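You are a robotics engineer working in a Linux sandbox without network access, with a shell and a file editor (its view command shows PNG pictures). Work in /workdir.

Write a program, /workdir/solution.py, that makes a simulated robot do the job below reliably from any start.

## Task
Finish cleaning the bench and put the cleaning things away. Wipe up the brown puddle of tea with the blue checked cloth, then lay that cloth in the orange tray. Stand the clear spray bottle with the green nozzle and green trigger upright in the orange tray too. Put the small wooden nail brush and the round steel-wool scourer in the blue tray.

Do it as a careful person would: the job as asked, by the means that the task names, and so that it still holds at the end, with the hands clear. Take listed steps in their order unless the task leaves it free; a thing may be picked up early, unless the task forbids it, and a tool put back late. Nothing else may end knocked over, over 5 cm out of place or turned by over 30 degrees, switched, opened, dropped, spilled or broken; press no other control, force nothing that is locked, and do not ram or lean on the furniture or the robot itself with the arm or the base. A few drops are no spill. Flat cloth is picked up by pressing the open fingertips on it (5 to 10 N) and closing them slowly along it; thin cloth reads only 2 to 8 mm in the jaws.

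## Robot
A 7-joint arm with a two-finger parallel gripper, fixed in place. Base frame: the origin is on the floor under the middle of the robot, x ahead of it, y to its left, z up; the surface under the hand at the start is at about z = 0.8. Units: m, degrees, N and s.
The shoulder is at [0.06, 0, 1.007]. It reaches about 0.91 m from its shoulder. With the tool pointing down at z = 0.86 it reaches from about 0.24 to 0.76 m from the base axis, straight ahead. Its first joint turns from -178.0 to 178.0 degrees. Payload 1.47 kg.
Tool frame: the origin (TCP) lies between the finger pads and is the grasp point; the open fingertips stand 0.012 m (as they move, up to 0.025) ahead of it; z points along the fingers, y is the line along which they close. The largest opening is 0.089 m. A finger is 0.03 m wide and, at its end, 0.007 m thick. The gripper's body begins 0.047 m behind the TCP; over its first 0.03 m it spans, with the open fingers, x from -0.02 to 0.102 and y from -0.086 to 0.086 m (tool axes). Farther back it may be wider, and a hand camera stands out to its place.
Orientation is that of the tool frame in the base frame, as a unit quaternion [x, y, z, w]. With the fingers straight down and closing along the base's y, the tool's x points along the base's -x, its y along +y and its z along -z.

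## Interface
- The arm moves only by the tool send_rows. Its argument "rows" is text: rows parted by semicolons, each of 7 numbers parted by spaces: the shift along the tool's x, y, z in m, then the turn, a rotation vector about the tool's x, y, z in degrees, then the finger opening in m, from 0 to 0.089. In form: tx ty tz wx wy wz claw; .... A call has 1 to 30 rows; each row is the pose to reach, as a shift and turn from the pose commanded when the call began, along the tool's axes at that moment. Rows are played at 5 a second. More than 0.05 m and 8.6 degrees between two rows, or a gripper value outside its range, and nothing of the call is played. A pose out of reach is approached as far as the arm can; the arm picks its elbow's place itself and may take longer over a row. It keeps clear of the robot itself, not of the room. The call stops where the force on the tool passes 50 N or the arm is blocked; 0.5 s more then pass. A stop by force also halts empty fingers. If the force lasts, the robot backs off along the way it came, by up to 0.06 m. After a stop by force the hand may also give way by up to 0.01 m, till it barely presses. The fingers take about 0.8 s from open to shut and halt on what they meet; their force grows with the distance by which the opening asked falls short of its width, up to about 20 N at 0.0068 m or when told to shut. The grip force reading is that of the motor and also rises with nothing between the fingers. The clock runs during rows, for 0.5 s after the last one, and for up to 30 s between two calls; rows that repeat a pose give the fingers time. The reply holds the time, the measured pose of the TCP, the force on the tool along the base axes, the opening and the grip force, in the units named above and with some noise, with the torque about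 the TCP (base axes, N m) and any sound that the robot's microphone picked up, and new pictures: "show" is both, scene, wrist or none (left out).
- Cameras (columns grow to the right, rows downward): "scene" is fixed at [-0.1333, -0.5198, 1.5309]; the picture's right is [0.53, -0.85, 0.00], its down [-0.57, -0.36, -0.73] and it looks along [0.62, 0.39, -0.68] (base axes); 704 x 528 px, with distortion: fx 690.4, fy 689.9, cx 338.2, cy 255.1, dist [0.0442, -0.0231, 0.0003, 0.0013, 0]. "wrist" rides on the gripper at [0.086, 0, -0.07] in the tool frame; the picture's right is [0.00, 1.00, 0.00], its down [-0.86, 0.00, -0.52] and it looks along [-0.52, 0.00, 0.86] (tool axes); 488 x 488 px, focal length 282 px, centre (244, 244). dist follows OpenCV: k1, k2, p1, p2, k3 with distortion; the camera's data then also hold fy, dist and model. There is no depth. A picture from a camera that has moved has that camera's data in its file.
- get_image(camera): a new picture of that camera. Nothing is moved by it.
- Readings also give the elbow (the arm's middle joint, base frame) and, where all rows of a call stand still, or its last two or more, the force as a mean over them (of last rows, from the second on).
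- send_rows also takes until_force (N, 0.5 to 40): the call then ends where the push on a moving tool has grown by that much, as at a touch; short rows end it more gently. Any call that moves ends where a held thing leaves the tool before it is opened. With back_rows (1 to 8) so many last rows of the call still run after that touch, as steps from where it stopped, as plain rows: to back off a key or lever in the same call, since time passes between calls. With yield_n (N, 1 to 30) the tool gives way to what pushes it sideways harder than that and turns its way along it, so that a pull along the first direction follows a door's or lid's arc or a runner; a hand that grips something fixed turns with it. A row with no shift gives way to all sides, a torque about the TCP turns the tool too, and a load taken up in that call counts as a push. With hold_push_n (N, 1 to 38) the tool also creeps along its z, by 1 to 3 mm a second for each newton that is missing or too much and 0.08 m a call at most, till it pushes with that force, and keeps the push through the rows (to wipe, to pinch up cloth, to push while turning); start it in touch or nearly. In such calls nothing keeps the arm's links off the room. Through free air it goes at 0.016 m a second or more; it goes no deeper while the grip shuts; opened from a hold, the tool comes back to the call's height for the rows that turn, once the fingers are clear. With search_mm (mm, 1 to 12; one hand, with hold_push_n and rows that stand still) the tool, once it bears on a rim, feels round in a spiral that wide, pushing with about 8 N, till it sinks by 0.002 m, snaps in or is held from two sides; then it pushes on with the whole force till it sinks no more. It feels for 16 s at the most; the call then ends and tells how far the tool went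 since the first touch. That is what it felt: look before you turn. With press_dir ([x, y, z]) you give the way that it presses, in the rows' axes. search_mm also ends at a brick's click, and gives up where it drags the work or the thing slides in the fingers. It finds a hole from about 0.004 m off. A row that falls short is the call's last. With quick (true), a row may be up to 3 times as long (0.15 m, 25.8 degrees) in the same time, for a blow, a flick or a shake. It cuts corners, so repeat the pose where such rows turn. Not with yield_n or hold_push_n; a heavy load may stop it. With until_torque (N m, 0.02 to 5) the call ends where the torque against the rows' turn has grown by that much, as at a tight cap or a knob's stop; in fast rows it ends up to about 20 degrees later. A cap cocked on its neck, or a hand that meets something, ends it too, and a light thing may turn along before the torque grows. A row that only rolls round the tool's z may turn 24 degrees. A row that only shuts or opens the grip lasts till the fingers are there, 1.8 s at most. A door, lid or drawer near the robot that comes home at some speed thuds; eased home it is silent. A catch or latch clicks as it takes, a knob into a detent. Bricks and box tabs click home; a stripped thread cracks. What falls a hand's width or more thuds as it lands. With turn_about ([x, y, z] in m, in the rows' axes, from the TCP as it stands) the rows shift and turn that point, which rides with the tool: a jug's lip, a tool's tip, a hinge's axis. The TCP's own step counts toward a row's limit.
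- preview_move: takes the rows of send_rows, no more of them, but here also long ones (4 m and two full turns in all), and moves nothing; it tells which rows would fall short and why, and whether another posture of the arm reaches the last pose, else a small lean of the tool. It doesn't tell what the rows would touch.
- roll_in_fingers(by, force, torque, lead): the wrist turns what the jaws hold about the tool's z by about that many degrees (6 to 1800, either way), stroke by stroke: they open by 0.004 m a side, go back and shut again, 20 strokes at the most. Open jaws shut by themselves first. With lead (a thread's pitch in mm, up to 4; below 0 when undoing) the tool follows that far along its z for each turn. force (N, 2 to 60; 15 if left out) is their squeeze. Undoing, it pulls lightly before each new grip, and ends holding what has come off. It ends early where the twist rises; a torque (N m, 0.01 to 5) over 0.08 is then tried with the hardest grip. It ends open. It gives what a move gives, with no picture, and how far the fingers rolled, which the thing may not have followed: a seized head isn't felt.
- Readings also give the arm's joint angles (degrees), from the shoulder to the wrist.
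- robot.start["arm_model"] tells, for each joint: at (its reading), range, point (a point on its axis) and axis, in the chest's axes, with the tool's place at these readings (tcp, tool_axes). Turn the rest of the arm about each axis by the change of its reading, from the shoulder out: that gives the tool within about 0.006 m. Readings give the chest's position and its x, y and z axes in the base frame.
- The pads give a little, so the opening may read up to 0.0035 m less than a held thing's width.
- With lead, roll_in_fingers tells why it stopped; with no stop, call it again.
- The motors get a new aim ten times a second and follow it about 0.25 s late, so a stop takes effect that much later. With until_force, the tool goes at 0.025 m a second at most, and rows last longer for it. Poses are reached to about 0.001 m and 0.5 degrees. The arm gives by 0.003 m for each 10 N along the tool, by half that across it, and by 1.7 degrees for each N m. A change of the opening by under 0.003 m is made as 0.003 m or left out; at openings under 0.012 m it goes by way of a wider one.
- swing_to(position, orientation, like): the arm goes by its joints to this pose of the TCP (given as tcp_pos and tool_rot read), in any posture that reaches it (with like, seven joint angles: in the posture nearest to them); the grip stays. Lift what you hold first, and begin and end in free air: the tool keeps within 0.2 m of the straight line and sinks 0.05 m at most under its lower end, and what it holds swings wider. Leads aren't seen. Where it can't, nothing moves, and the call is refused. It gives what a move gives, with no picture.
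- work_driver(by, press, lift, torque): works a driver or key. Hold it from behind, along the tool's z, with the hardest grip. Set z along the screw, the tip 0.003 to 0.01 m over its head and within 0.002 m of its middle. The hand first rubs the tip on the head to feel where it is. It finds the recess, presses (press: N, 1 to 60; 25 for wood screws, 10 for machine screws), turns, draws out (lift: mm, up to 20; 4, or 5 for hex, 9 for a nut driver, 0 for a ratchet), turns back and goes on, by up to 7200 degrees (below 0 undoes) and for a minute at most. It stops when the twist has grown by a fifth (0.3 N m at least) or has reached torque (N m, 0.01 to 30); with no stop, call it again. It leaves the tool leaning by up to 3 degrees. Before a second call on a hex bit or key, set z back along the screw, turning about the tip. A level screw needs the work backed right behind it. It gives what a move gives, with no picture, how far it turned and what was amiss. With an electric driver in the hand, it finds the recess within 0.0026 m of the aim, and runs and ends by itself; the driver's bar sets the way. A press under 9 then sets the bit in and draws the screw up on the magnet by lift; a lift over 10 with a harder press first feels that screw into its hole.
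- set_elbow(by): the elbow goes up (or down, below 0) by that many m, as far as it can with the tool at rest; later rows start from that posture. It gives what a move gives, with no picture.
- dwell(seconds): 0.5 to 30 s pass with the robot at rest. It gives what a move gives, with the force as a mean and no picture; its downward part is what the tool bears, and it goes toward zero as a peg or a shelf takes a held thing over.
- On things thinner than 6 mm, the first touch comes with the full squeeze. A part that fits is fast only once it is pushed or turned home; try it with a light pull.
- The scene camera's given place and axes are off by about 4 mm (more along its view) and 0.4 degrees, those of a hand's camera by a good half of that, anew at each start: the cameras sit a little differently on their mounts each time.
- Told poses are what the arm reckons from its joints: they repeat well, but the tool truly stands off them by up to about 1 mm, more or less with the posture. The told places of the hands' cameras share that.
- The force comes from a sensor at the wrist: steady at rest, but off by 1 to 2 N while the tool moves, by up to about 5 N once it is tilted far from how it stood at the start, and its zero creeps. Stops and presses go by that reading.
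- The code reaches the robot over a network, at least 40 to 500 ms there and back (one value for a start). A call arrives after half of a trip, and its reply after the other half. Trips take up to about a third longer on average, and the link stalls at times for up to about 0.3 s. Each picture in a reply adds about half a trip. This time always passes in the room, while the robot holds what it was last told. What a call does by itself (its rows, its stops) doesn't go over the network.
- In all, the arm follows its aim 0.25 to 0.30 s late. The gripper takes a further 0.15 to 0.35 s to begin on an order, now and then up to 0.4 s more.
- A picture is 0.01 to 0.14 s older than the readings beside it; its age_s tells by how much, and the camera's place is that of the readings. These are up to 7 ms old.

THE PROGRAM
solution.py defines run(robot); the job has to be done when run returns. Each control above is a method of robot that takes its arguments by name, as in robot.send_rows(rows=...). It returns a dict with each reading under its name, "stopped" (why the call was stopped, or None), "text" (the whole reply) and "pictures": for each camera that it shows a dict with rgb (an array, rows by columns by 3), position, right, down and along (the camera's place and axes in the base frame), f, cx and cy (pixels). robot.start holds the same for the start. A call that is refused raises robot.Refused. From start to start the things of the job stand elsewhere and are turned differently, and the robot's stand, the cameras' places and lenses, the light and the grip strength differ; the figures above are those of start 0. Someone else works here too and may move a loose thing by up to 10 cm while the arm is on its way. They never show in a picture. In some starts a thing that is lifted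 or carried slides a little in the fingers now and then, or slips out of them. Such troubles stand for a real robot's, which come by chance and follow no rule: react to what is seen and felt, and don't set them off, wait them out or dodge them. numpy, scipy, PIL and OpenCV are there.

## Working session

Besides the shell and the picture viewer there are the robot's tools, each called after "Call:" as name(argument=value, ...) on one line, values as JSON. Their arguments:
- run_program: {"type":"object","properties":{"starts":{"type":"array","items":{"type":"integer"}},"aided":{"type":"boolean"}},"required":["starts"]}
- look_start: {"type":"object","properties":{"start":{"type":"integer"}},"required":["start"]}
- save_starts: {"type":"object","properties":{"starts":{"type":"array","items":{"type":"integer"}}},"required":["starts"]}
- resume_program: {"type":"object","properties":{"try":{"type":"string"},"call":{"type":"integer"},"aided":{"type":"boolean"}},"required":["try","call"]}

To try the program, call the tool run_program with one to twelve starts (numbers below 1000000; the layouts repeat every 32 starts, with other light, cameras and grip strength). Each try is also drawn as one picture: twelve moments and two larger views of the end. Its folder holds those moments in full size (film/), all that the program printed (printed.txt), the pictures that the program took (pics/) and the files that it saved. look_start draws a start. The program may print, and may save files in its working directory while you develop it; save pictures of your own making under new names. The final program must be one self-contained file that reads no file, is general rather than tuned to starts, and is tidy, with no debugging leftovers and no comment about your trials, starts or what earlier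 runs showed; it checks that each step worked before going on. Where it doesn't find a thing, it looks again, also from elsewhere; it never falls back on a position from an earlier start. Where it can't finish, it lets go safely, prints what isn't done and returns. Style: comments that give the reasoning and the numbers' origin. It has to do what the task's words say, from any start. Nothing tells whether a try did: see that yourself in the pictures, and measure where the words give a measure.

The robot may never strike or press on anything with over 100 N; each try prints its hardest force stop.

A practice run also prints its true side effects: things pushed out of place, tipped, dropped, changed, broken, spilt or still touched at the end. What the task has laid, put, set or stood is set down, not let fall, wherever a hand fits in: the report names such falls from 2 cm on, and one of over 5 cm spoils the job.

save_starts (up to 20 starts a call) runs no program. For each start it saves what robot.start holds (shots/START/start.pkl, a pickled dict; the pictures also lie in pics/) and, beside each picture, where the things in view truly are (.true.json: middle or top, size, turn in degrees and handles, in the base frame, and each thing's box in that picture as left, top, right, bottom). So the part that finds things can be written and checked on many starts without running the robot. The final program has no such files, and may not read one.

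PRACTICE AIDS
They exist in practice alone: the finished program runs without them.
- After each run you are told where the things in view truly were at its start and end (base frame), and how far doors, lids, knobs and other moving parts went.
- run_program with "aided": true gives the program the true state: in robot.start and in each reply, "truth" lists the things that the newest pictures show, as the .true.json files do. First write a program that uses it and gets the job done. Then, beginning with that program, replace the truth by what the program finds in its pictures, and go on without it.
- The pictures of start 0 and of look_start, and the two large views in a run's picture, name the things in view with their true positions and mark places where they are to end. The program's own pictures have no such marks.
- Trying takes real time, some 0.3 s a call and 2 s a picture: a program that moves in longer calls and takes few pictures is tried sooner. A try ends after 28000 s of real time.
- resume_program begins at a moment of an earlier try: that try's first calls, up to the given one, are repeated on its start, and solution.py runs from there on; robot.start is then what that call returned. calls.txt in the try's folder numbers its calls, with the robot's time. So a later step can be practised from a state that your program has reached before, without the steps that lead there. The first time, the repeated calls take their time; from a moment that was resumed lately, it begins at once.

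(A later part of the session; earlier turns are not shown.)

```bash
cd /workdir; cat src/g_job.py
```

```text
# --------------------------------------------------------------------------------------- the job

ATTEMPTS = 8              # at each step; a thing may slip several times running
ROLLS = 4                 # tries at righting the brush, before it is put away as it lies
ROLL = 58.0               # as far as the hand can roll with the brush's edge, not a finger, on the bench
OVER_RIM = TRAY_RIM - TRAY_FLOOR + 0.012      # a load hovers this high over a tray's floor, plus its slide
BOTTLE_GRIP = 0.245       # height of the TCP over the bottle's foot: the pads cover the head, clear of the trigger
CLOTH_OPENING = 0.055     # gathers a fold in the cloth's middle and leaves the rest to hang
CLOTH_HELD = (0.0012, 0.03)       # empty jaws read under 0.001, and the fold 0.006 to 0.008


def poses_at(xy, z, yaw, lean=0.0, roll=0.0):
    """Poses from their parts, each of which is either one for all or one per pose."""
    return np.column_stack(np.broadcast_arrays(*np.asarray(xy).T, z, yaw, lean, roll))


def poses_from(xy, z, tools):
    angles = Rotation.from_matrix(tools * [1, -1, -1]).as_euler("ZYX", degrees=True) * [1, -1, 1]
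    return poses_at(xy, z, *angles.T)


def nearest(balls, spots):
    """For each of many sets of balls, how far each spot is from them, as seen from above."""
    apart = spatial.distance.cdist(balls[..., :2].reshape(-1, 2), spots)
    return apart.reshape(*balls.shape[:2], len(spots)).min(1)


def best_of(approaches, what):
    if not approaches or approaches[0].clearance < -0.006:       # the shapes' own margins allow that much
        raise Mishap(f"there is no room for the hand to {what}")
    return approaches[0]


class Job:
    def __init__(self, robot):
        self.hand, self.room = Hand(robot), Room()
        self.planner = Planner(Arm(robot.start), self.hand, self.room)
        self.scout = Scout(robot.start, self.hand, self.room, self.planner)
        self.things = self.scout.things
        self.wiped = False        # whether the bench has been seen dry
        self.taken = None         # the name of the thing that is on its way, and the approach that took it
        self.dropped = set()      # things that left the jaws without being set down
        self.rolls = 0            # how often the brush has been rolled over

    # ---- choosing grasps and places

    def balls(self, *openings):
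        """The hand at one or more openings, with whatever it holds."""
        load = [] if self.hand.load is None else [self.hand.load.envelope]
        return np.vstack([hand_balls(max(openings)), finger_balls(min(openings)), *load])

    def plan_pinch(self, cloth):
        """The jaws close across the cloth's narrow way, as near its middle as there is room."""
        def poses_of(samples):
            shift, turn = samples[:, :2] * np.abs(samples[:, :2]) * 0.04, samples[:, 3]
            yaw = cloth.yaw + 90 + 180 * np.round(samples[:, 2]) + turn
            return poses_at(cloth.xy + shift, BENCH + 0.026, yaw), (norm(shift) / 0.015) ** 2 + (turn / 40) ** 2

        balls = self.balls(CLOTH_OPENING, 0.0)
        return best_of(self.planner.approaches(poses_of, [-1, -1, 0, -60], [1, 1, 1, 60], balls, 0.1, 400),
                       "pinch the cloth")

    def plan_bottle_grasp(self, bottle):
        def poses_of(samples):
            yaw = bottle.yaw + 180 * np.round(samples[:, 0])
            return poses_at(bottle.xy, BENCH + BOTTLE_GRIP, yaw), np.abs(wrap(yaw - azimuth(bottle.xy))) / 180

        return best_of(self.planner.approaches(poses_of, [0], [1], self.balls(KINDS["bottle"].opening), 0.08, 30),
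                       "take the bottle")

    def plan_low_grasp(self, name, thing, lean):
        """A grasp from above on the brush or the scourer, leaning about as its place in the tray needs."""
        def poses_of(samples):
            along, turn, tilt, roll = samples.T
            yaw = thing.yaw + 180 * np.round(turn / 180) if name == "brush" else azimuth(thing.xy) + turn
            poses = poses_at(thing.xy + np.outer(along, spin(thing.yaw)[:2, 0]), 0.0, yaw, tilt, roll)
            poses[:, 2] = BENCH + 0.005 - lowest(finger_balls(0.04), poses)
            way = frames(poses)[..., 2]       # the middle of the pads goes to the thing's upper half
            poses[:, :2] -= way[:, :2] * ((BENCH + 0.021 - poses[:, 2]) / way[:, 2])[:, None]
            return poses, ((along / 0.025) ** 2 + ((tilt - lean) / 25) ** 2 + (roll / 9) ** 2
                           + (wrap(yaw - azimuth(thing.xy)) / 150) ** 2)

        reach = 0.022 if name == "brush" else 0.0
        return best_of(self.planner.approaches(poses_of, [-reach, -180, -30, -22], [reach, 180, 46, 22],
                                               self.balls(KINDS[name].opening, 0.04), 0.08), f"take the {name}")

    def plan_edge_grasp(self, brush):
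        """A grasp on no more than the top third of a fallen brush, so that it can be stood on a lower edge."""
        def poses_of(samples):
            along, turn, lean = samples.T
            yaw = brush.yaw + 180 * np.round(turn)
            poses = poses_at(brush.xy + np.outer(along, spin(brush.yaw)[:2, 0]), 0.0, yaw, lean)
            poses[:, :2] -= fingertip(0.035) * frames(poses)[:, :2, 2]
            poses[:, 2] = BENCH + 0.024 - lowest(finger_balls(0.035), poses)
            return poses, (along / 0.015) ** 2 + (lean / 15) ** 2 + (wrap(yaw - azimuth(brush.xy)) / 150) ** 2

        return best_of(self.planner.approaches(poses_of, [-0.015, 0, -20], [0.015, 1, 30],
                                               self.balls(KINDS["brush"].opening, 0.035), 0.07, 400), "take the brush")

    def plan_roll(self, bristles):
        """A bare place in the middle of the bench to stand the held brush on edge.

        `bristles` is the side toward which it is to be rolled, in the tool's axes.
        """
        load = self.hand.load
        along = np.cross(bristles, load.upward)
        lie = np.column_stack([along, bristles, load.upward])        # the brush's axes in the tool's

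        def poses_of(samples):
            direction, distance, turn = samples.T
            direction = self.scout.ahead + direction
            brush = spin(direction + turn) @ Rotation.from_euler("x", -ROLL, degrees=True).as_matrix()
            poses = poses_from(SHOULDER + distance[:, None] * spin(direction)[:, :2, 0], 0.0, brush @ lie.T)
            poses[:, 2] = BENCH + CARRY_HEIGHT - lowest(load.balls, poses)
            return poses, (norm(poses[:, :2] - self.hand.pose[:2]) / 0.3) ** 2

        return best_of(self.planner.approaches(poses_of, [-30, 0.36, -180], [20, 0.56, 180],
                                               self.balls(0.045, self.hand.gap) + [0, 0, 0, 0.02], 0.001),
                       "roll the brush")

    def plan_places(self, name, tray, load, release, spot_cost=None, free_lean=False):
        """Ways to set a load down in a tray, best first.

        `spot_cost` rates where its balls come to lie.  With `free_lean` the load is not yet in the
        jaws, and can still be taken at whatever lean suits its place.
        """
        tray = self.things[tray]
        hand, fingers = hand_balls(release), finger_balls(0.04 if free_lean else self.hand.gap)

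        def poses_of(samples):
            turn, lean, roll = samples[:, 2:].T
            poses = poses_at((0.0, 0.0), 0.0, azimuth(tray.xy) + turn, lean, roll)
            level = poses * [1, 1, 1, 1, 0, 0] if free_lean else poses
            poses[:, 2] = TRAY_FLOOR - np.minimum(lowest(load.balls, level), lowest(fingers, poses) - 0.002)
            spots = tray.place(np.pad(samples[:, :2], ((0, 0), (0, 1))))
            poses[:, :2] = (spots - frames(level) @ load.middle)[:, :2]
            tilt = np.degrees(np.arccos(np.clip((frames(level) @ load.upward)[:, 2], -1, 1)))
            cost = (tilt / (14 if name == "brush" else 22)) ** 2 + (turn / 200) ** 2
            if free_lean:
                cost += (lean / 35) ** 2 + (roll / 16) ** 2
            # Clear things such as the jug do not show in the map, so the hand's low parts stay over the tray.
            parts = carried(hand, poses)
            beyond = (box_distance(tray.local(parts), TRAY_OUTER) + hand[:, 3]) * (parts[..., 2] < BENCH + 0.17)
            cost += (2.5 * ramp(beyond.max(1), 0.0, 0.1)) ** 2
            return poses, cost + (spot_cost(carried(load.balls, poses), spots) if spot_cost else 0.0)

        play = 1.0 if name in ("brush", "scourer") else 0.0      # the bottle must stay upright, the cloth hangs
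        inner = TRAY_INNER - 0.02
        return self.planner.approaches(poses_of, [*-inner, -160, -15 * play, -25 * play],
                                       [*inner, 160, 46 * play, 25 * play],
                                       np.vstack([hand, fingers, load.envelope]), OVER_RIM + load.slide, 3000)

    def rehearse(self, name, spot_cost=None):
        """Ways to set the brush or the scourer in the blue tray, before it has been taken."""
        kind = KINDS[name]
        load = Load.grasped(kind.balls, Thing(np.zeros(2)), 0.0, np.array([0, 0, 0.03, 0, 0, 0]), kind.slide)
        return self.plan_places(name, "blue", load, kind.release, spot_cost, free_lean=True)

    def room_for_scourer(self):
        """A cost for the brush's places: that of the best place each leaves for the scourer and the fingers."""
        later = self.rehearse("scourer")[:200]
        poses, costs = np.array([way.pose for way in later]), np.array([way.cost for way in later])
        fingers = carried(np.array([(0, side * 0.052, 0.005) for side in (-1, 1)]), poses)[..., :2]

        def spot_cost(balls, _):
            clearance = np.min([nearest(balls, poses[:, :2]) - SCOURER_RADIUS - 0.003,
                                *(nearest(balls, fingers[:, side]) - 0.015 for side in (0, 1))], 0) - 0.009
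            return (costs + crowding(clearance) / 2).min(1)

        return lambda balls, spots: spot_cost(balls[:, ::2], spots)

    # ---- moving, taking and setting down

    def travel(self, approach):
        """Go to an approach's hover pose."""
        balls = self.balls(self.hand.gap, self.hand.gap if self.hand.load else self.hand.opening)
        path, clearance = self.planner.route(approach.hover, balls)
        here = self.planner.assess(self.hand.pose[None, None], balls, 1)[0].item()
        if clearance < min(here, approach.clearance, 0.0) - 0.004:
            raise Mishap("there is no clear way for the arm")
        self.hand.move(*path)

    def hover_over(self, name, thing, plan, opening):
        """Plan the way to a thing and go to its hover pose.  Returns the plan and a picture from there."""
        self.room.balls.pop(name, None)       # the thing itself is meant to be touched
        try:
            approach = plan(thing)
        finally:
            self.scout.note(name, thing)
        self.hand.opening = opening
        self.travel(approach)
        return approach, [self.hand.look()]

    def home_in(self, name, plan, opening):
        """Hover over a thing, correct the aim by a last look, and follow the thing if it has been moved."""
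        fallen = self.things[name].fallen
        for _ in range(3):
            thing = self.scout.locate(name)
            if thing.fallen != fallen:
                break
            approach, view = self.hover_over(name, thing, plan, opening)
            if name == "cloth":               # large and soft, so it needs no fine aim
                seen = self.scout.find(name, view, thing.xy, 0.15)
                if seen is not None and norm(seen.xy - thing.xy) < 0.02:
                    return approach
                continue
            seen = self.scout.find(name, view, thing.xy, 0.02) if fallen else KINDS[name].near.confirm(view, thing)
            if seen is None or seen.fallen != fallen or norm(seen.xy - thing.xy) > (0.02 if fallen else 0.01):
                continue
            if fallen:                        # only from this near is it plain which side the bristles are on
                return self.hover_over(name, seen, plan, opening)[0]
            shift = np.append(seen.xy - thing.xy, 0.0)
            self.scout.note(name, Thing(seen.xy, thing.yaw))
            self.hand.move(shifted(approach.hover, shift))
            return replace(approach, pose=shifted(approach.pose, shift), hover=shifted(approach.hover, shift))
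        raise Mishap(f"the {name} does not stay put")

    def check_place(self, name):
        if not self.scout.is_in_place(name):
            raise Mishap(f"the {name}{' tray' * (name in TRAYS)} is no longer where it was")

    def check_hold(self, name, least, most):
        if not least < self.hand.gap < most:
            raise Mishap(f"the jaws do not hold the {name}")

    def take(self, name, plan):
        kind = KINDS[name]
        approach = self.home_in(name, plan, kind.opening)
        if self.hand.feel(approach.pose, 3.0) and self.hand.pose[2] - approach.pose[2] > 0.006:
            self.hand.move(approach.hover)
            raise Mishap(f"the fingers met something on their way round the {name}")
        self.check_place(name)
        self.hand.grip(0.0, 8)
        self.check_hold(name, 0.015, kind.widest)
        self.hand.load = Load.grasped(kind.balls, self.things[name], BENCH, self.hand.pose, kind.slide)
        self.taken = name, approach
        del self.room.balls[name]
        way, width = approach.hover - approach.pose, self.hand.gap
        self.hand.move(approach.pose + way * CARRY_HEIGHT / way[2], step=0.01)
        self.check_hold(name, width - 0.002, width + 0.002)       # a slide brings another width between the jaws

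    def lower(self, approach):
        """Lower the load until something bears it.  Returns how far above its planned place that was."""
        up = (approach.hover - approach.pose) / (approach.hover - approach.pose)[2]
        if not self.hand.feel(approach.pose + (SLIDE + 0.01) * up, 2.0):
            self.hand.feel(approach.pose - 0.015 * up, 2.0, 0.003)
        return self.hand.pose[2] - approach.pose[2]

    def set_down(self, name, approaches):
        """Set the load on a tray's floor, let go, and back off the way the hand came.

        The floor is met within 0.005 m of the plan, a flat cloth on it within 0.012.  After an earlier
        touch another place is tried: met just as early, it shows that the load has slid in the jaws
        and that this is the floor after all, not a wall or a neighbour.
        """
        kind, touches = KINDS[name], []
        for _ in range(3):
            approach = best_of(approaches, f"put the {name} down")
            self.travel(approach)
            self.check_place(kind.tray)
            early = self.lower(approach)
            if early < 0.012 or (early < SLIDE + 0.008 and any(abs(early - other) < 0.003 for other in touches)):
                self.release(name, kind.release, approach.hover)
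                return
            touches.append(early)
            self.hand.move(approach.hover, step=0.015)
            approaches = [other for other in approaches if norm(other.pose[:2] - approach.pose[:2]) > 0.015]
        raise Mishap(f"the {name} met something above the tray's floor")

    def release(self, name, opening, away, step=0.012):
        pose, load = self.hand.pose, self.hand.load
        self.things[name] = Thing(carried(load.middle[None], pose)[0, :2])
        if name in KINDS:
            self.room.balls[name] = np.column_stack([carried(load.balls, pose), load.balls[:, 3]])
        self.hand.grip(opening, 6)
        self.hand.load = self.taken = None
        self.hand.move(away, step=step)

    # ---- the cloth

    def pinch_cloth(self):
        approach = self.home_in("cloth", self.plan_pinch, CLOTH_OPENING)
        if not self.hand.feel(shifted(approach.pose, -0.012 * UP), 5.0):
            raise Mishap("the fingers found nothing to press on")
        self.check_place("cloth")
        self.hand.send([self.hand.pose] * 5, hold_push_n=7)         # the task gives 5 to 10 N
        self.hand.grip(0.0, 18, hold_push_n=7)
        pose = self.hand.pose
        self.hand.load = Load.grasped(BUNDLE_BALLS, Thing(pose[:2], pose[3]), pose[2] - BUNDLE_DROP, pose)
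        self.taken = "cloth", approach
        self.hand.move(approach.hover, step=0.012)
        self.check_hold("cloth", *CLOTH_HELD)

    def wipe(self, patch):
        """Press the cloth on a patch of tea and rub in a spiral, out to its edge and back."""
        middle = (patch.min(0) + patch.max(0)) / 2
        size = float(np.clip(norm(patch - middle).max() - 0.015, 0.012, 0.035))      # the bundle spreads by 0.03

        def poses_of(samples):
            yaw = azimuth(middle) + samples[:, 0]
            return poses_at(middle, BENCH + BUNDLE_DROP, yaw), (wrap(yaw - self.hand.pose[3]) / 200) ** 2

        approach = self.planner.approaches(poses_of, [-160], [160], self.balls(0.0) + [0, 0, 0, size], 0.03, 90)[0]
        self.travel(approach)
        if not self.hand.feel(shifted(approach.pose, -0.06 * UP), 4.0):
            raise Mishap("the cloth did not meet the bench")
        for share in np.split(np.linspace(0, 1, 57)[1:], 2):        # three turns, in two calls
            reach = size * np.minimum(1.0, 3 * np.minimum(share, 1 - share))
            poses = np.tile(self.hand.pose, (len(share), 1))
            poses[:, :2] = middle + reach[:, None] * spin(3 * 360 * share)[:, :2, 0]
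            if self.hand.send(poses, hold_push_n=6):
                raise Mishap(self.hand.reading["stopped"])
        self.hand.move(approach.hover, step=0.015)
        self.check_hold("cloth", *CLOTH_HELD)

    def look_past_cloth(self):
        """The tea that is left, as seen with the cloth in the jaws from just in front of the puddle."""
        def poses_of(samples):
            yaw = azimuth(self.scout.spill) + samples[:, 0]
            return (poses_at(self.scout.spill - 0.13 * spin(yaw)[:, :2, 0], BENCH + 0.13, yaw, 22.0),
                    (wrap(yaw - self.hand.pose[3]) / 120) ** 2)

        self.travel(self.planner.approaches(poses_of, [-160], [160], self.balls(0.0), 0.001, 90)[0])
        return self.scout.tea_left([self.hand.look()])

    def lay_cloth(self, clear_of_cloths):
        """Lay the cloth beside the one that is in the orange tray, leaving room for the bottle."""
        tray = self.things["orange"]
        spots = tray.place(grid((0, 0), 0.075, 0.005).reshape(-1, 3))
        room = np.minimum(clear_of_cloths(spots), -box_distance(tray.local(spots), TRAY_INNER))
        spots, room = spots[room > 0.03, :2], room[room > 0.03]

        def spot_cost(balls, _):
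            left = np.minimum(nearest(balls[:, ::2], spots) - 0.03, room).max(1, initial=0.0)
            return (4 * tightness(left - BOTTLE_RADIUS, 0.01)
                    + 0.5 * tightness(clear_of_cloths(balls).min(1) - 0.02, 0.015))

        approach = best_of(self.plan_places("cloth", "orange", self.hand.load, 0.03, spot_cost), "lay the cloth")
        self.travel(approach)
        self.check_place("orange")
        self.hand.feel(shifted(approach.pose, -0.05 * UP), 2.0)      # until the fingers press it on the floor
        self.release("cloth", 0.03, approach.hover)

    # ---- the steps: each returns True once a fresh look shows it done, and else does the next thing needed

    def is_put_away(self, name, tray):
        """What has fallen into its tray by itself is taken up once more, to be set down properly."""
        thing, dropped = self.scout.locate(name), name in self.dropped
        self.dropped.discard(name)
        return self.scout.in_tray(name, tray) and not dropped and not (thing.fallen and self.rolls < ROLLS)

    def clean_up(self):
        scout = self.scout
        if scout.spill is None:
            scout.survey()
            if scout.spill is None:
                raise Lost("the puddle is nowhere to be seen")
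        tea = [] if self.wiped else scout.tea_left([scout.look_from(overview(scout.spill, a)) for a in (10, -10)])
        if self.is_put_away("cloth", "orange") and not tea:
            self.wiped = True
            return True
        clear_of_cloths = scout.free_floor()
        self.pinch_cloth()
        tea = tea or self.look_past_cloth()       # the cloth may have been lying on some
        for _ in range(4):
            if tea:
                self.wipe(tea[0])
                tea = self.look_past_cloth()
        self.lay_cloth(clear_of_cloths)
        return False

    def stand_bottle(self):
        if self.is_put_away("bottle", "orange"):
            return True
        clear_of_cloths = self.scout.free_floor()
        self.take("bottle", self.plan_bottle_grasp)
        lane = Thing(SHOULDER, azimuth(self.things.get("blue", self.things["orange"]).xy))

        def spot_cost(balls, spots):
            sideways = np.abs(lane.local(balls)[..., 1]).min(1)      # the arm has yet to pass on its way to the blue tray
            return 3 * tightness(clear_of_cloths(spots) - BOTTLE_RADIUS, 0.008) + 0.5 * tightness(sideways - 0.1, 0.05)

        self.set_down("bottle", self.plan_places("bottle", "orange", self.hand.load, KINDS["bottle"].release, spot_cost))
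        return False

    def roll_brush(self):
        """Give a fallen brush a quarter turn: from its back onto its side, or from its side onto its bristles.

        The hand stands it on a long edge, past the balance, and draws off level: rising, it would
        take the brush along, wedged between the fingers.
        """
        hand = self.hand
        self.rolls += 1
        self.take("brush", self.plan_edge_grasp)
        approach = self.plan_roll(spin(self.things["brush"].yaw)[:, 1] @ hand.tool)
        self.travel(approach)
        if not hand.feel(shifted(approach.pose, -0.035 * UP), 2.0, 0.0015):
            raise Mishap("the brush did not meet the bench")
        pose, width = hand.pose, hand.gap
        away = -hand.tool[:, 2] * [1, 1, 0] / norm(hand.tool[:2, 2])
        self.release("brush", width + 0.007, shifted(pose, 0.045 * away), 0.003)
        hand.move(shifted(hand.pose, 0.03 * UP))
        hand.grip(0.06, 3)

    def put_away(self, name):
        if self.is_put_away(name, "blue"):
            return True
        if self.things[name].fallen and self.rolls < ROLLS:
            self.roll_brush()
            return False
        self.scout.note_blue_bottle(self.scout.look_into("blue", 8))

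        self.room.balls.pop(name)
        spot_cost = self.room_for_scourer() if name == "brush" and not self.scout.in_tray("scourer", "blue") else None
        lean = self.rehearse(name, spot_cost)[0].pose[4]
        self.take(name, lambda thing: self.plan_low_grasp(name, thing, lean))
        self.set_down(name, self.plan_places(name, "blue", self.hand.load, KINDS[name].release, spot_cost))
        return False

    # ---- putting it together

    def let_go(self):
        """Put what the jaws still hold back where it came from, or else right here, and free the hand."""
        hand = self.hand
        if self.taken is not None:
            name, origin = self.taken
            if hand.load is not None and hand.gap > CLOTH_HELD[0]:
                hand.load.slide += SLIDE          # what went wrong may have been a first slide
                with contextlib.suppress(Mishap):
                    self.travel(origin)
                with contextlib.suppress(Mishap):
                    hand.feel(np.array([*hand.pose[:2], BENCH, *hand.pose[3:]]), 2.0)
            if hand.load is None:
                self.dropped.add(name)
            self.scout.note(name, Thing(hand.pose[:2], hand.pose[3]))
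        hand.load = self.taken = None
        if hand.pose[2] < HIGH - 0.01:
            if hand.opening == 0:
                hand.grip(min(OPEN, hand.gap + 0.035), 5)
            with contextlib.suppress(Mishap):
                hand.move(shifted(hand.pose, -0.06 * hand.tool[:, 2]), step=0.015)

    def attempt(self, what, step):
        """Work at a step until it is seen to be done.  Returns whether it was."""
        searches = 0
        for _ in range(ATTEMPTS):
            try:
                if step():
                    return True
            except Mishap as mishap:
                print(f"While trying to {what}: {mishap}")
                self.let_go()
                searches += isinstance(mishap, Lost)
                if searches == 2:
                    break
        return False

    def do(self):
        steps = {"wipe up the tea and lay the cloth in the orange tray": self.clean_up,
                 "stand the bottle in the orange tray": self.stand_bottle,
                 "put the nail brush in the blue tray": lambda: self.put_away("brush"),
                 "put the scourer in the blue tray": lambda: self.put_away("scourer")}
        for _ in range(2):        # the second round makes sure that no step has undone an earlier one
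            undone = [what for what, step in steps.items() if not self.attempt(what, step)]
        with contextlib.suppress(Mishap):
            self.scout.rise()
        print("Not done: " + "; ".join(undone) if undone else "All done.")


def run(robot):
    Job(robot).do()
```

```bash
cd /workdir; cat src/b_see.py; cat src/c_room.py
```

```text
# ---------------------------------------------------------------------------------------- seeing

class View:
    """One wrist picture, as maps (0 to 1) of how much each pixel looks like each material."""

    def __init__(self, picture, tcp, tool, gap, load=None):
        self.eye = np.array(picture["position"], np.float32)
        self.axes = np.array([picture["right"], picture["down"], picture["along"]], np.float32)
        self.focal = np.array([picture["f"], picture.get("fy", picture["f"])], np.float32)
        self.centre = np.array([picture["cx"], picture["cy"]], np.float32)
        self.radial = picture.get("dist", (0.0, 0.0))[:2]
        rgb = np.asarray(picture["rgb"], np.float32)
        self.hidden = self._hand_mask(rgb.shape[:2], tcp, tool, gap, load)
        self.maps = self._materials(rgb)
        for image in self.maps.values():
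            image[self.hidden] = np.nan

    def project(self, points):
        """Pixel places of points; those behind the camera come out far off the picture."""
        seen = (np.asarray(points, np.float32) - self.eye) @ self.axes.T
        flat = np.clip(seen[..., :2] / np.maximum(seen[..., 2:], 1e-3), -2.0, 2.0)
        flat[seen[..., 2] < 1e-3] = 2.0
        square = (flat ** 2).sum(-1, keepdims=True)
        flat *= 1 + self.radial[0] * square + self.radial[1] * square ** 2
        return flat * self.focal + self.centre

    def sample(self, image, points):
        """A map's values at points (a 2-D array of them); NaN where the picture does not show them."""
        return cv2.remap(image, self.project(points), None, cv2.INTER_LINEAR,
                         borderMode=cv2.BORDER_CONSTANT, borderValue=math.nan)

    def share(self, material, on, off=None):
        """The mean of a material's map over the points that show, less that over their partners in `off`."""
        values = self.sample(self.maps[material], on[None])
        if off is not None:
            values -= self.sample(self.maps[material], off[None])
        return np.nansum(values) / max(np.isfinite(values).sum(), 1)

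    def cover(self, mask, points):
        """Fill the outline of some points in a mask."""
        cv2.fillConvexPoly(mask, cv2.convexHull(self.project(points).astype(np.int32)), 1)

    def _hand_mask(self, shape, tcp, tool, gap, load):
        """The pixels that the hand and its load cover, with room for the mount's error."""
        mask = np.zeros(shape, np.uint8)
        parts = [] if load is None else [ball_points(load.balls, 0.01)]
        tip = fingertip(gap)
        for side in (-1, 1):
            inner = gap / 2 - 0.003
            finger = [(x, side * (inner + y), tip + z) for x in (-0.018, 0.018)
                      for y, z in ((0, 0.003), (0.012, 0.003), (0.021, -0.01), (0.023, -0.056), (0, -0.056))]
            link = [(x, side * y, z) for x in (-0.013, 0.013)
                    for y, z in ((inner, tip - 0.036), (inner + 0.024, tip - 0.036),
                                 (0.053 + 0.4 * gap, -0.037 - 0.2 * gap), (0.03, -0.065))]
            parts += [finger, link]
        for part in parts:
            self.cover(mask, np.array(part) @ tool.T + tcp)
        mask[round(0.905 * shape[0]):] = 1        # the gripper's body fills the lowest rows
        return mask > 0

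    def _materials(self, rgb):
        """Colours are taken as log ratios to the grey bench in the same picture.

        That cancels exposure and colour cast.  Each threshold lies between the values measured on
        the material (red, blue, light; given beside it) and those of its nearest look-alike.
        """
        log = np.log(cv2.GaussianBlur(rgb, (0, 0), 0.8) + 8)
        red, blue, light = log[..., 0] - log[..., 1], log[..., 2] - log[..., 1], log[..., 1]
        grey = (np.hypot(red, blue) < 0.25) & (light > math.log(60)) & ~self.hidden
        if grey.sum() < 2000:
            grey = ~self.hidden
        red, blue, light = (channel - np.median(channel[grey]) for channel in (red, blue, light))
        chroma = np.hypot(red, blue)
        neutral = 1 - ramp(chroma, 0.12, 0.22)
        speckle = cv2.GaussianBlur(np.abs(light - cv2.GaussianBlur(light, (0, 0), 2.5)), (0, 0), 3)
        maps = {
            # orange tray: 0.6 to 0.8, -0.2 to -0.4, any; red cloth: 0.45, -0.03, -0.5
            "orange": ramp(red, 0.28, 0.45) * ramp(-blue, 0.06, 0.14) * (1 - ramp(-blue, 0.6, 0.8)),
            # blue plastic: -0.5, 0.6 to 0.8, -0.5
            "blue": ramp(blue, 0.25, 0.5),
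            # blue checks: -0.06, 0.15 to 0.45, -0.4
            "checks": ramp(blue, 0.07, 0.15) * (1 - ramp(blue, 0.48, 0.58)) * (1 - ramp(-red, 0.3, 0.42)),
            # tea: 0.07, -0.19, -0.26
            "tea": (ramp(-blue, 0.07, 0.12) * (1 - ramp(-blue, 0.33, 0.42)) * ramp(red, -0.05, 0.0)
                    * (1 - ramp(red, 0.13, 0.18)) * ramp(-light, 0.0, 0.1)),
            # wood: 0.22, -0.28, 0; the big yellow brush: 0.15, -0.65
            "wood": (ramp(red, 0.1, 0.16) * (1 - ramp(red, 0.33, 0.42))
                     * ramp(-blue, 0.15, 0.22) * (1 - ramp(-blue, 0.42, 0.52))),
            # the nail brush's bristles, with wood showing between them: 0.08 to 0.19, -0.06 to -0.17, -0.44
            "bristles": (ramp(red, 0.03, 0.07) * (1 - ramp(red, 0.25, 0.33)) * ramp(-blue, 0.0, 0.04)
                         * (1 - ramp(-blue, 0.19, 0.24)) * ramp(-light, 0.1, 0.25)),
            # steel wool: 0, 0, -0.6, and speckled, which shadows are not
            "steel": (cv2.GaussianBlur(neutral, (0, 0), 1.5) * ramp(speckle, 0.03, 0.06)
                      * ramp(-cv2.GaussianBlur(light, (0, 0), 2), 0.15, 0.35)),
            # trigger and nozzle: -0.85 to -1.2 in both; the sponge's top: -0.5, -0.3
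            "green": ramp(-red, 0.3, 0.65) * ramp(-blue, 0.3, 0.65),
            # spray heads: 0, 0.05, 0.35 to 0.5
            "white": neutral * ramp(light, 0.15, 0.3),
            # anything that is neither bench nor a shadow on it
            "other": np.maximum(ramp(chroma, 0.12, 0.2), ramp(light, 0.16, 0.26)),
        }
        maps["brush"] = np.minimum(maps["wood"] + maps["bristles"], 1.0)
        # in the orange tray, whatever is neither orange nor glare is cloth
        maps["fabric"] = (1 - maps["orange"]) * (1 - ramp(cv2.GaussianBlur(light, (0, 0), 2), -0.22, -0.02))
        maps["tea"][light > 0.25] = np.nan       # a lamp's glare hides what is under it
        return {name: image.astype(np.float32) for name, image in maps.items()}


def fuse(views, material, points, unseen=0.0):
    """The mean of a material's map over all views that show each point."""
    samples = np.array([view.sample(view.maps[material], points) for view in views])
    count = np.isfinite(samples).sum(0)
    return np.where(count > 0, np.nansum(samples, 0) / np.maximum(count, 1), unseen).astype(np.float32)


def within_reach(points):
    """Between the robot's own column and the farthest that the fingers get at the bench's height."""
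    return (radius(points) > 0.19) & (radius(points) < 0.9)


class Outline:
    """A thing's known shape: points that should show a material, and points beside them that should not.

    Each part is (material, weight, points on, points off), in the thing's own axes with z in the base
    frame.  The score is the weighted mean on less the mean off: 1 for a perfect fit, 0 for none.
    """

    def __init__(self, parts, period, least, fallen=False):
        self.period = period      # the turn that repeats the shape
        self.least = least        # the score to pass: midway between the thing's and its best look-alike's
        self.fallen = fallen
        self.parts = [(material, np.array([*on, *off], float),
                       weight * np.array([1 / len(on)] * len(on) + [-1 / len(off)] * len(off)))
                      for material, weight, on, off in parts]
        self.extent = max(norm(points[:, :2]).max() for _, points, _ in self.parts)

    def find(self, views, centre=SHOULDER, half=1.0, allowed=within_reach):
        """The best fit within a square, or None where nothing fits well enough."""
        return self.confirm(views, self._search(views, centre, half, allowed))

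    def _search(self, views, centre, half, allowed):
        """Try every place, 5 mm apart, and turns that move the farthest point by 12 mm."""
        step = 0.005
        border = math.ceil(self.extent / step) + 1
        places = grid(centre, half, step)
        wide = grid(centre, (len(places) // 2 + border) * step, step)
        layers = {}
        for material, points, _ in self.parts:
            for z in set(points[:, 2]):
                layers[material, z] = fuse(views, material, wide + np.float32(z) * UP.astype(np.float32))
        barred = -9.0 * ~allowed(places)
        best = Thing(np.array(centre), 0.0, -math.inf)
        for yaw in np.arange(0.0, self.period, math.degrees(0.012 / self.extent)):
            score = barred.astype(np.float32)
            for material, points, weights in self.parts:
                shifts = np.round((points @ spin(yaw).T)[:, :2] / step).astype(int) + border
                for (i, j), z, weight in zip(shifts, points[:, 2], weights):
                    score += np.float32(weight) * layers[material, z][i:i + len(score), j:j + len(score)]
            peak = np.unravel_index(score.argmax(), score.shape)
            if score[peak] > best.score:
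                best = Thing(places[peak][:2].astype(float), yaw, score[peak])
        return best

    def confirm(self, views, thing):
        """The best fit within about 0.015 m of an expected one, or None where nothing fits there.

        It goes to the weighted middle of the score's peak, which is flat where the points have slack.
        """
        pose = np.array([*thing.xy, thing.yaw])
        ticks = np.linspace(-1, 1, 9)
        offsets = np.stack(np.meshgrid(ticks, ticks, ticks), -1).reshape(-1, 3)
        for span in (0.008, 0.006, 0.005):
            poses = pose + offsets * [span, span, math.degrees(span / self.extent)]
            score = 0.0
            for material, points, weights in self.parts:
                placed = points @ spin(poses[:, 2]).transpose(0, 2, 1) + poses[:, None] * [1, 1, 0]
                score = score + fuse(views, material, placed) @ weights
            pose = np.average(poses, 0, np.exp((score - score.max()) / 0.02))
        if score.max() < self.least:
            return None
        return Thing(pose[:2], wrap(pose[2], self.period), float(score.max()), self.fallen)


def rectangle(half, z, count, short=0.0):
    """Points along the four sides of a rectangle, ending short of its corners."""
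    along = np.linspace(-1, 1, count)
    return ([(t * (half[0] - short), side * half[1], z) for t in along for side in (-1, 1)]
            + [(side * half[0], t * (half[1] - short), z) for t in along for side in (-1, 1)])


def strips(ys, half, z, count=5):
    """Points along some lines that run with the x axis."""
    return [(x, y, z) for x in np.linspace(-half, half, count) for y in ys]


def tray_outline(material):
    """The rim's outer edge, which is the tray's outline from above because its walls slope in."""
    on = rectangle(TRAY_OUTER - 0.005, TRAY_RIM, 9, 0.02) + rectangle(TRAY_OUTER - 0.014, TRAY_RIM, 4, 0.02)
    return Outline([(material, 1.0, on, rectangle(TRAY_OUTER + 0.005, TRAY_RIM, 9, 0.03))], 180.0, 0.45)


def bottle_outline(material, foot, least):
    """A clear spray bottle is known by its top alone.  Its x runs from its axis toward the nozzle."""
    def beside(points, y):
        return [(x, side * y, z) for x, _, z in points for side in (-1, 1)]

    nozzle, head = foot + 0.264, foot + 0.262
    coloured = [(0.051, 0, nozzle), (0.059, 0, nozzle), (0.062, 0, foot + 0.222),
                (0.072, 0, foot + 0.215), (0.084, 0, foot + 0.207)]
    collar = [(0, side * 0.015, foot + 0.207) for side in (-1, 1)]
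    white = [(x, y, head) for x in (-0.025, -0.01, 0.01, 0.025, 0.038) for y in (-0.004, 0.004)]
    not_coloured = beside(coloured[2:], 0.014) + beside(collar, 0.027) + [(0.104, 0, foot + 0.207), (0.03, 0, head)]
    not_white = beside(white[::2], 0.019) + [(0.055, 0, nozzle), (-0.052, 0, head)]
    return Outline([(material, 0.6, coloured + collar, not_coloured), ("white", 0.4, white, not_white)],
                   360.0, least)


ORANGE_TRAY = tray_outline("orange")
BLUE_TRAY = tray_outline("blue")
GREEN_BOTTLE = bottle_outline("green", BENCH, 0.55)
# From right above, the head hides the trigger and lies grey in the hand's shadow: nozzle and collar remain.
GREEN_TOP = Outline([("green", 0.6, [(x, y, BENCH + 0.268) for x in (0.05, 0.056) for y in (-0.004, 0.004)],
                      [(0.054, y, BENCH + 0.266) for y in (-0.012, 0.012)] + [(0.04, y, BENCH + 0.27) for y in (-0.003, 0.003)]),
                     ("green", 0.4, [(x, y, BENCH + 0.212) for x in (-0.004, 0.004) for y in (-0.017, 0.017)],
                      [(0, y, BENCH + 0.212) for y in (-0.024, 0.024)])], 360.0, 0.45)
BLUE_BOTTLE = bottle_outline("blue", TRAY_FLOOR, 0.2)      # blue before blue: a weaker contrast
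# The brush's wooden back is its upper 0.02 m; the scourer is widest half way up.
BRUSH = Outline([("wood", 1.0, rectangle((0.041, 0.012), BENCH + 0.026, 5, 0.004)
                  + strips((-0.004, 0.004), 0.028, BENCH + 0.03),
                  rectangle((0.055, 0.026), BENCH + 0.026, 5, 0.012))], 180.0, 0.75)
# On its side, the brush shows the edge of its back, and toward its own +y the bristles.
BRUSH_SIDE = Outline([("wood", 0.8, strips((-0.012, -0.002), 0.04, BENCH + 0.03),
                       strips((-0.024, 0.01), 0.035, BENCH + 0.03) + strips((-0.012, -0.002), 0.056, BENCH + 0.03, 2)),
                      ("steel", 0.2, strips((0.009, 0.013), 0.034, BENCH + 0.028),
                       strips((-0.023, -0.027), 0.034, BENCH + 0.028))], 360.0, 0.75, fallen=True)
BRUSH_UPTURNED = Outline([("brush", 0.6, rectangle((0.041, 0.012), BENCH + 0.02, 5, 0.004),
                           rectangle((0.056, 0.028), BENCH + 0.02, 5, 0.012)),
                          ("bristles", 0.4, strips((-0.005, 0.005), 0.028, BENCH + 0.026),
                           strips((-0.03, 0.03), 0.028, BENCH + 0.02))], 180.0, 0.8, fallen=True)
# From afar, the scourer's frayed edge takes on the colour of what it lies on.
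SCOURER = Outline([("steel", 1.0, circle(0.024, BENCH + 0.02, 16), circle(0.046, BENCH + 0.02, 16))], 1.0, 0.76)
SCOURER_NEAR = Outline([("steel", 1.0, circle(0.03, BENCH + 0.02, 16) + circle(0.016, BENCH + 0.02, 8),
                         circle(0.047, BENCH + 0.02, 16))], 1.0, 0.45)


def disc(width):
    return cv2.getStructuringElement(cv2.MORPH_ELLIPSE, (width, width))


def patches(views, material, z, centre, half, step, level, smallest):
    """The connected patches of a material on a level, as arrays of points, the largest first.

    Anything narrower than `smallest` is dropped: the edges of other colours blend into thin false lines.
    """
    points = grid(centre, half, step, z)
    found = cv2.GaussianBlur(fuse(views, material, points), (0, 0), smallest / step / 4) > level
    found = ndimage.binary_opening(found, disc(round(smallest / step) | 1))
    labels, count = ndimage.label(ndimage.binary_fill_holes(found))
    return sorted((points[labels == k + 1][:, :2].astype(float) for k in range(count)), key=len, reverse=True)

# -------------------------------------------------------------------------------------- the room

# Shapes are sets of balls (x, y, z, radius) in a thing's own axes, with z up from its foot.
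BOTTLE_BALLS = np.array(
    [(*point, 0.01) for point in circle(0.03, 0.01, 8)]                                         # foot
    + [(0, 0, 0.04, 0.04), (0, 0, 0.062, 0.04), (0, 0, 0.085, 0.04), (0, 0, 0.108, 0.04)]       # body
    + [(0, 0, 0.135, 0.032), (0, 0, 0.165, 0.023), (0, 0, 0.19, 0.023), (0, 0, 0.21, 0.021)]    # neck
    + [(0, 0, 0.235, 0.017), (-0.008, 0, 0.257, 0.018), (0.012, 0, 0.257, 0.018), (0.032, 0, 0.257, 0.018),
       (-0.032, 0, 0.262, 0.01), (0.056, 0, 0.264, 0.011)]                                      # head
    + [(0.047, 0, 0.234, 0.012), (0.066, 0, 0.219, 0.01), (0.086, 0, 0.205, 0.009)])            # trigger
BRUSH_BALLS = np.array([(x, y, z, 0.009) for x in (-0.039, -0.02, 0.0, 0.02, 0.039)
                        for y in (-0.009, 0.009) for z in (0.009, 0.025)])
SCOURER_BALLS = np.array([(*point, 0.0175) for point in circle(0.0195, 0.0175, 8)])
# The pinched cloth hangs as a bundle 0.11 long and 0.045 wide, 0.07 below the TCP.
BUNDLE_BALLS = np.array([(x, 0, z, 0.024) for x in (-0.036, -0.012, 0.012, 0.036) for z in (0.024, 0.045)])
BUNDLE_DROP = 0.07


def standing(balls, thing, foot):
    """A shape's balls in the base frame."""
    return np.column_stack([thing.place(balls[:, :3], foot), balls[:, 3]])


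class Room:
    """What the arm must keep clear of: the trays, the things of known shape, and all other clutter."""

    CELL = 0.008      # of the clutter map
    FAR = 0.13        # distances beyond this make no difference

    def __init__(self):
        self.trays = {}
        self.balls = {}
        self.corner = self.field = None

    def distance(self, points):
        """How far points are from the nearest thing (the bench apart); below zero inside one."""
        flat = points.reshape(-1, 3).astype(np.float32)
        nearest = np.full(len(flat), self.FAR, np.float32)
        if self.field is not None:
            nearest = ndimage.map_coordinates(self.field, ((flat - self.corner) / self.CELL).T, order=1, cval=self.FAR)
        low = flat[:, 2] < TRAY_RIM + self.FAR
        for tray in self.trays.values():
            xy, z = tray.local(flat[low]), flat[low, 2]
            slope = 0.009 * ramp(z, TRAY_FLOOR, TRAY_RIM)        # the walls lean out to a rim 0.01 wide
            sideways = np.maximum(box_distance(xy, TRAY_OUTER), -box_distance(xy, TRAY_INNER) + slope)
            nearest[low] = np.minimum(nearest[low], box_distance(np.column_stack([sideways, z - TRAY_RIM]) + 1, 1.0))
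        for balls in self.balls.values():
            middle = balls[:, :3].mean(0)
            near = norm(flat - middle) < (norm(balls[:, :3] - middle) + balls[:, 3]).max() + self.FAR
            apart = spatial.distance.cdist(flat[near], balls[:, :3]) - balls[:, 3]
            nearest[near] = np.minimum(nearest[near], apart.min(1))
        return nearest.reshape(points.shape[:-1])

    def map_clutter(self, views, flat_things):
        """Carve out the space through which the views see the bench; the rest may be solid.

        The known things are left out of the vote, as they have better models.  What remains is
        taken as solid from its top down, because the hand only ever comes from above.
        """
        hulls = [tray.place(rectangle(TRAY_OUTER + 0.008, z, 2)) for tray in self.trays.values()
                 for z in (BENCH, TRAY_RIM)]
        hulls += [ball_points(balls, 0.007) for balls in self.balls.values()]
        hulls += [np.concatenate([np.insert(patch, 2, BENCH, 1) + way for way in circle(0.015, 0.0, 8)])
                  for patch in flat_things]
        low_votes, high_votes = [], []
        for view in views:
            known = np.zeros(view.hidden.shape, np.uint8)
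            for hull in hulls:
                view.cover(known, hull)
            # White bottles are grey where shaded: closing joins their labels, highlights and caps.
            vote = cv2.morphologyEx(np.nan_to_num(view.maps["other"]) * (1 - known), cv2.MORPH_CLOSE, disc(21))
            # A known thing may hide something low behind it.  Thin high parts need slack to be hit at all.
            low_votes.append(np.where(known | view.hidden, np.float32(np.nan), vote))
            high_votes.append(np.where(view.hidden, np.float32(np.nan), cv2.dilate(vote, disc(5))))
        cells = grid(SHOULDER, 1.0, self.CELL, BENCH)
        heights = np.arange(0.0, 0.42, self.CELL)
        top = np.full(cells.shape[:2], -1.0)
        possible = radius(cells) > 0.15               # nearer in is the robot's own column
        for z in heights[heights < 0.29][1:]:         # the tallest bottles measure 0.275 m
            votes = low_votes if z < 0.06 else high_votes
            samples = np.array([view.sample(vote, cells + z * UP) for view, vote in zip(views, votes)])
            count = np.isfinite(samples).sum(0)
            solid = possible & (count >= 3) & (np.nansum(samples, 0) > 0.76 * count)
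            top[ndimage.binary_opening(solid, np.ones((2, 2)))] = z
            if z < 0.06 <= z + self.CELL:             # nothing floats; a trigger overhangs by 0.05 m at most
                possible = ndimage.distance_transform_edt(top < 0) * self.CELL < 0.055
        solid = heights <= top[..., None]
        field = ndimage.distance_transform_edt(~solid) + solid - 0.5
        field -= ndimage.distance_transform_edt(solid)
        self.corner, self.field = cells[0, 0], np.minimum(field * self.CELL, self.FAR).astype(np.float32)
```

```bash
cd /workdir; cat src/e_plan.py; cat dev/build.sh dev/lg.sh dev/resume.py dev/pick.py dev/moved.py dev/ed.py; ls runs | tail -30
```

```text
HIGH = 1.2            # from this height of the TCP up, even a swing clears the tallest bottle (1.076)


@dataclass
class Approach:
    """A pose of the hand, the hover pose from which it is reached in a straight line, and its merit."""
    pose: np.ndarray
    hover: np.ndarray
    cost: float
    clearance: float


class Planner:
    """Tries poses and paths on the model of the arm, and picks those with the most room."""

    def __init__(self, arm, hand, room):
        self.arm, self.hand, self.room = arm, hand, room

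    def assess(self, paths, balls, checked):
        """Clearance and strain at the last so many poses of paths that begin where the arm is."""
        joints = self.arm.follow(self.hand.joints, paths)[:, -checked:]
        paths = paths[:, -checked:]
        links, strain = self.arm.links(joints.reshape(-1, 7), paths.reshape(-1, 6))
        clearance = np.minimum((self.room.distance(links) - Arm.RADII).min(-1).reshape(-1, checked),
                               (self.room.distance(carried(balls, paths)) - balls[:, 3]).min(-1))
        return clearance, strain.reshape(-1, checked)

    def approaches(self, poses_of, low, high, balls, rise, count=1200):
        """The best ways to a pose, best first.

        `poses_of` turns samples from the box (low, high) into poses and a cost of their own.  The way
        in is searched too, anywhere from straight down to along the fingers.
        """
        def hovers(poses, slant):
            way = frames(poses)[..., 2]
            way = way / -way[:, 2:] * slant[:, None] - UP * (1 - slant[:, None])
            return shifted(poses, -rise * way)

        def tried(samples):
            poses, own_cost = poses_of(samples[:, :-1])
            poses = self.hand.unwound(poses)
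            hover = hovers(poses, samples[:, -1])
            paths = np.concatenate([np.linspace(self.hand.pose, hover, 7, axis=1)[:, 1:],
                                    np.linspace(hover, poses, 5, axis=1)[:, 1:]], 1)
            clearance, strain = self.assess(paths, balls, 5)
            clearance, strain = clearance.min(1), strain.max(1)
            cost = own_cost + crowding(clearance) + 3 * strain ** 2 + 30 * np.maximum(strain - 1, 0)
            return poses, hover, cost, np.where(strain < 1, clearance, -1.0)

        best = optimise(lambda samples: tried(samples)[2], [*low, 0.0], [*high, 1.0], count)
        return [Approach(*parts) for parts in zip(*tried(best[:250]))]

    def route(self, goal, balls):
        """A path to a pose, and its least clearance.

        A path may bulge to the side at two places and turn the hand early or late.  It goes from its
        first height to a cruising height, and from that to its last.
        """
        start, loaded = self.hand.pose, self.hand.load is not None
        low, high = BENCH + 0.03, max(HIGH, start[2], goal[2])
        underside = self.hand.load.balls if loaded else balls
        stations = int(np.clip(span(goal - start) / 0.025, 10, 40))
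        share = np.linspace(0, 1, 41)

        def paths_of(samples):
            bulges = 0.25 * (samples[:, :4] * np.abs(samples[:, :4])).reshape(-1, 2, 2)
            turn_from, turn_over, height, level_by, leave_at, leave_over = samples[:, 4:].T[..., None]
            cruise = low + (high - low) * height ** 2
            paths = np.tile(np.linspace(start, goal, len(share)), (len(samples), 1, 1))
            paths[..., :2] += np.maximum(1 - np.abs(3 * share[:, None] - [1, 2]), 0) @ bulges
            paths[..., 2] = (start[2] + (cruise - start[2]) * ramp(share, 0, level_by)
                             + (goal[2] - cruise) * ramp(share, leave_at, leave_at + (1 - leave_at) * leave_over))
            turned = ramp(share, turn_from, turn_from + (1 - turn_from) * turn_over)
            paths[..., 3:] = start[3:] + (goal - start)[3:] * turned[..., None]
            paths[:, 1:-1, 2] += np.maximum(BENCH + CARRY_HEIGHT - lowest(underside, paths[:, 1:-1]), 0)
            return paths

        def tried(samples):
            fine = paths_of(samples)
            paths = np.array([resample(path, stations) for path in fine])
            clearance, strain = self.assess(paths, balls, stations)
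            each = 1 + 8 * tightness(clearance, 0.012) + 4 * strain ** 2 + 100 * np.maximum(strain - 1, 0)
            each += 4 * ramp(radius(paths), 0.62, 0.77)        # the tall bottles stand at the back of the bench
            if loaded:                                         # carried low, a thing that slips has not far to fall
                each += 40 * (lowest(underside, paths) - BENCH)
            cost = each.mean(1) * span(np.diff(fine, axis=1)).sum(1)
            return cost, paths, np.where(strain < 1, clearance, -1.0).min(1)

        straight = [0, 0, 0, 0, 0, 1, math.sqrt(max(goal[2] - low, 0) / (high - low)), 1, 0, 1]
        skimming = [[0, 0, 0, 0, 0, 0.8, 0, 0.1, leave_at, 0.3] for leave_at in (0.3, 0.5, 0.7)]
        _, paths, clearances = tried(np.array([straight]))
        if not loaded and clearances[0] > 0.03 and self.hand.can_follow(paths[0]):
            return paths[0], clearances[0]
        best = optimise(lambda samples: tried(samples)[0], [-1, -1, -1, -1, 0, 0.2, 0, 0.03, 0, 0.1],
                        [1, 1, 1, 1, 0.7, 1, 1, 1, 0.9, 1], 240, [straight, *skimming])
        _, paths, clearances = tried(best[:60])
        for path, clearance in zip(paths, clearances):
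            if clearance >= min(clearances[0], 0.01) and self.hand.can_follow(path):
                return path, clearance
        return paths[0], clearances[0]        # as far as the arm gets on it, it is clear


def crowding(clearance):
    """The cost of a clearance: it climbs steeply within the 0.004 m by which things' places are in doubt."""
    return 2 * tightness(clearance, 0.008) + 3 * tightness(clearance, 0.003)


def tightness(clearance, scale):
    """A cost that fades with the room to spare and grows evenly with any overlap."""
    return np.exp(-np.maximum(clearance, 0.0) / scale) + np.maximum(-clearance, 0.0) / scale * 2
#!/bin/bash
cd /workdir
cat src/a_head.py src/b_see.py src/c_room.py src/d_move.py src/e_plan.py src/f_job.py src/g_job.py > dev/see.py
if [ "$1" = final ]; then cp dev/see.py solution.py; else cat dev/see.py dev/hook.py $1 dev/wrap.py > solution.py; fi
python -c "import solution"
#!/bin/bash
# condensed log: dev/lg.sh run [from] [to]
grep -v -E "^[0-9]+ (swing_to|send_rows 2 )" /workdir/runs/$1/log.txt | sed -e 's/q \[.*\] *$//' -e 's/stopped in row/row/' -e 's/the force on the tool changed by as much as was asked.*/touch/' | sed -n "${2:-1},${3:-400}p" | cut -c1-210
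# resume.py RUN 'python code run with job' : writes dev/x_resume.py and builds
import sys,pickle,os,numpy as np
s=pickle.load(open('runs/'+sys.argv[1]+'/calls.pkl','rb'))[0][2]
L=lambda v:np.asarray(v).tolist()
body='\n'.join('    '+l for l in sys.argv[2].split('\n'))
open('dev/x_resume.py','w').write('''
_AM=%r
_SC=%r
def run(robot):
    robot.start=dict(robot.start); robot.start['arm_model']=_AM; robot.start['pictures']={'scene':_SC}
    job=Job(robot); hand=job.hand; scout=job.scout; hand.opening=min(hand.gap,OPEN)
%s
'''%({k:L(v) for k,v in s['arm_model'].items()},{k:L(s['pictures']['scene'][k]) for k in('position','along')},body))
os.system('dev/build.sh dev/x_resume.py')
# dev/pick.py run:call ... -> view/m1.png  (wrist pictures side by side)
import sys,pickle,numpy as np,cv2
ims=[]
for a in sys.argv[1:]:
    r,c=a.split(':'); calls=pickle.load(open(f'/workdir/runs/{r}/calls.pkl','rb'))
    p=calls[int(c)][2]['pictures']; im=np.ascontiguousarray(np.asarray((p.get('wrist') or p['scene'])['rgb'])[...,::-1]); im=cv2.resize(im,(round(im.shape[1]*488/im.shape[0]),488))
    cv2.putText(im,a,(5,15),0,0.5,(0,255,255),1); ims.append(im)
while len(ims)%3: ims.append(np.zeros_like(ims[-1]))
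rows=[np.hstack(ims[i:i+3]) for i in range(0,len(ims),3)]; w=max(r.shape[1] for r in rows)
cv2.imwrite('/workdir/view/m1.png',np.vstack([np.pad(r,((0,0),(0,w-r.shape[1]),(0,0))) for r in rows]))
import sys,re,glob,numpy as np
for d in sorted(glob.glob('runs/'+sys.argv[1]+'_start*')):
    last={}; out=[]; 
    for l in open(d+'/log.txt'):
        m=re.search(r'> find (\w+) Thing\((\S+) (\S+) y(\S+) s(\S+)\)',l)
        if 'MISHAP' in l and ('put_away' in l or 'stand_bottle' in l or 'clean_up' in l): out.append('!'+l.split('MISHAP')[1].strip()[:50]); last={k:v for k,v in last.items() if k in('orange','blue')}
        if l.startswith('== set_down'): last.pop(l.split()[2],None)
        if l.startswith('== pinch'): pin=True
        if l.startswith('== wipe'): last.pop('cloth',None)
        if m:
            p=np.array([float(m[2]),float(m[3])])
            if m[1] in last and np.linalg.norm(p-last[m[1]])>0.015: out.append('%s moved %.3f'%(m[1],np.linalg.norm(p-last[m[1]])))
            last[m[1]]=p
        if re.search(r'> find \w+ None',l): out.append(l.split('>')[1].strip())
    print(d[5:],'wipes',open(d+'/log.txt').read().count('== wipe'),out)
def edit(p,*pairs):
    p='/workdir/'+p; s=open(p).read()
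    for a,b in pairs:
        assert s.count(a)==1,(p,a,s.count(a)); s=s.replace(a,b)
    open(p,'w').write(s)
def between(p,a,b,new):
    p='/workdir/'+p; s=open(p).read(); i=s.index(a); j=s.index(b,i) if b else len(s); open(p,'w').write(s[:i]+new+s[j:])
023_start30
023_start31
023_start7
024_start35
024_start38
024_start39
024_start40
024_start41
024_start44
024_start53
024_start60
025_start33
025_start45
025_start46
025_start53
025_start60
025_start7
025_start85
025_start92
026_start92
027_start117
027_start124
027_start46
027_start47
027_start48
027_start49
027_start50
027_start51
027_start52
027_start92
```

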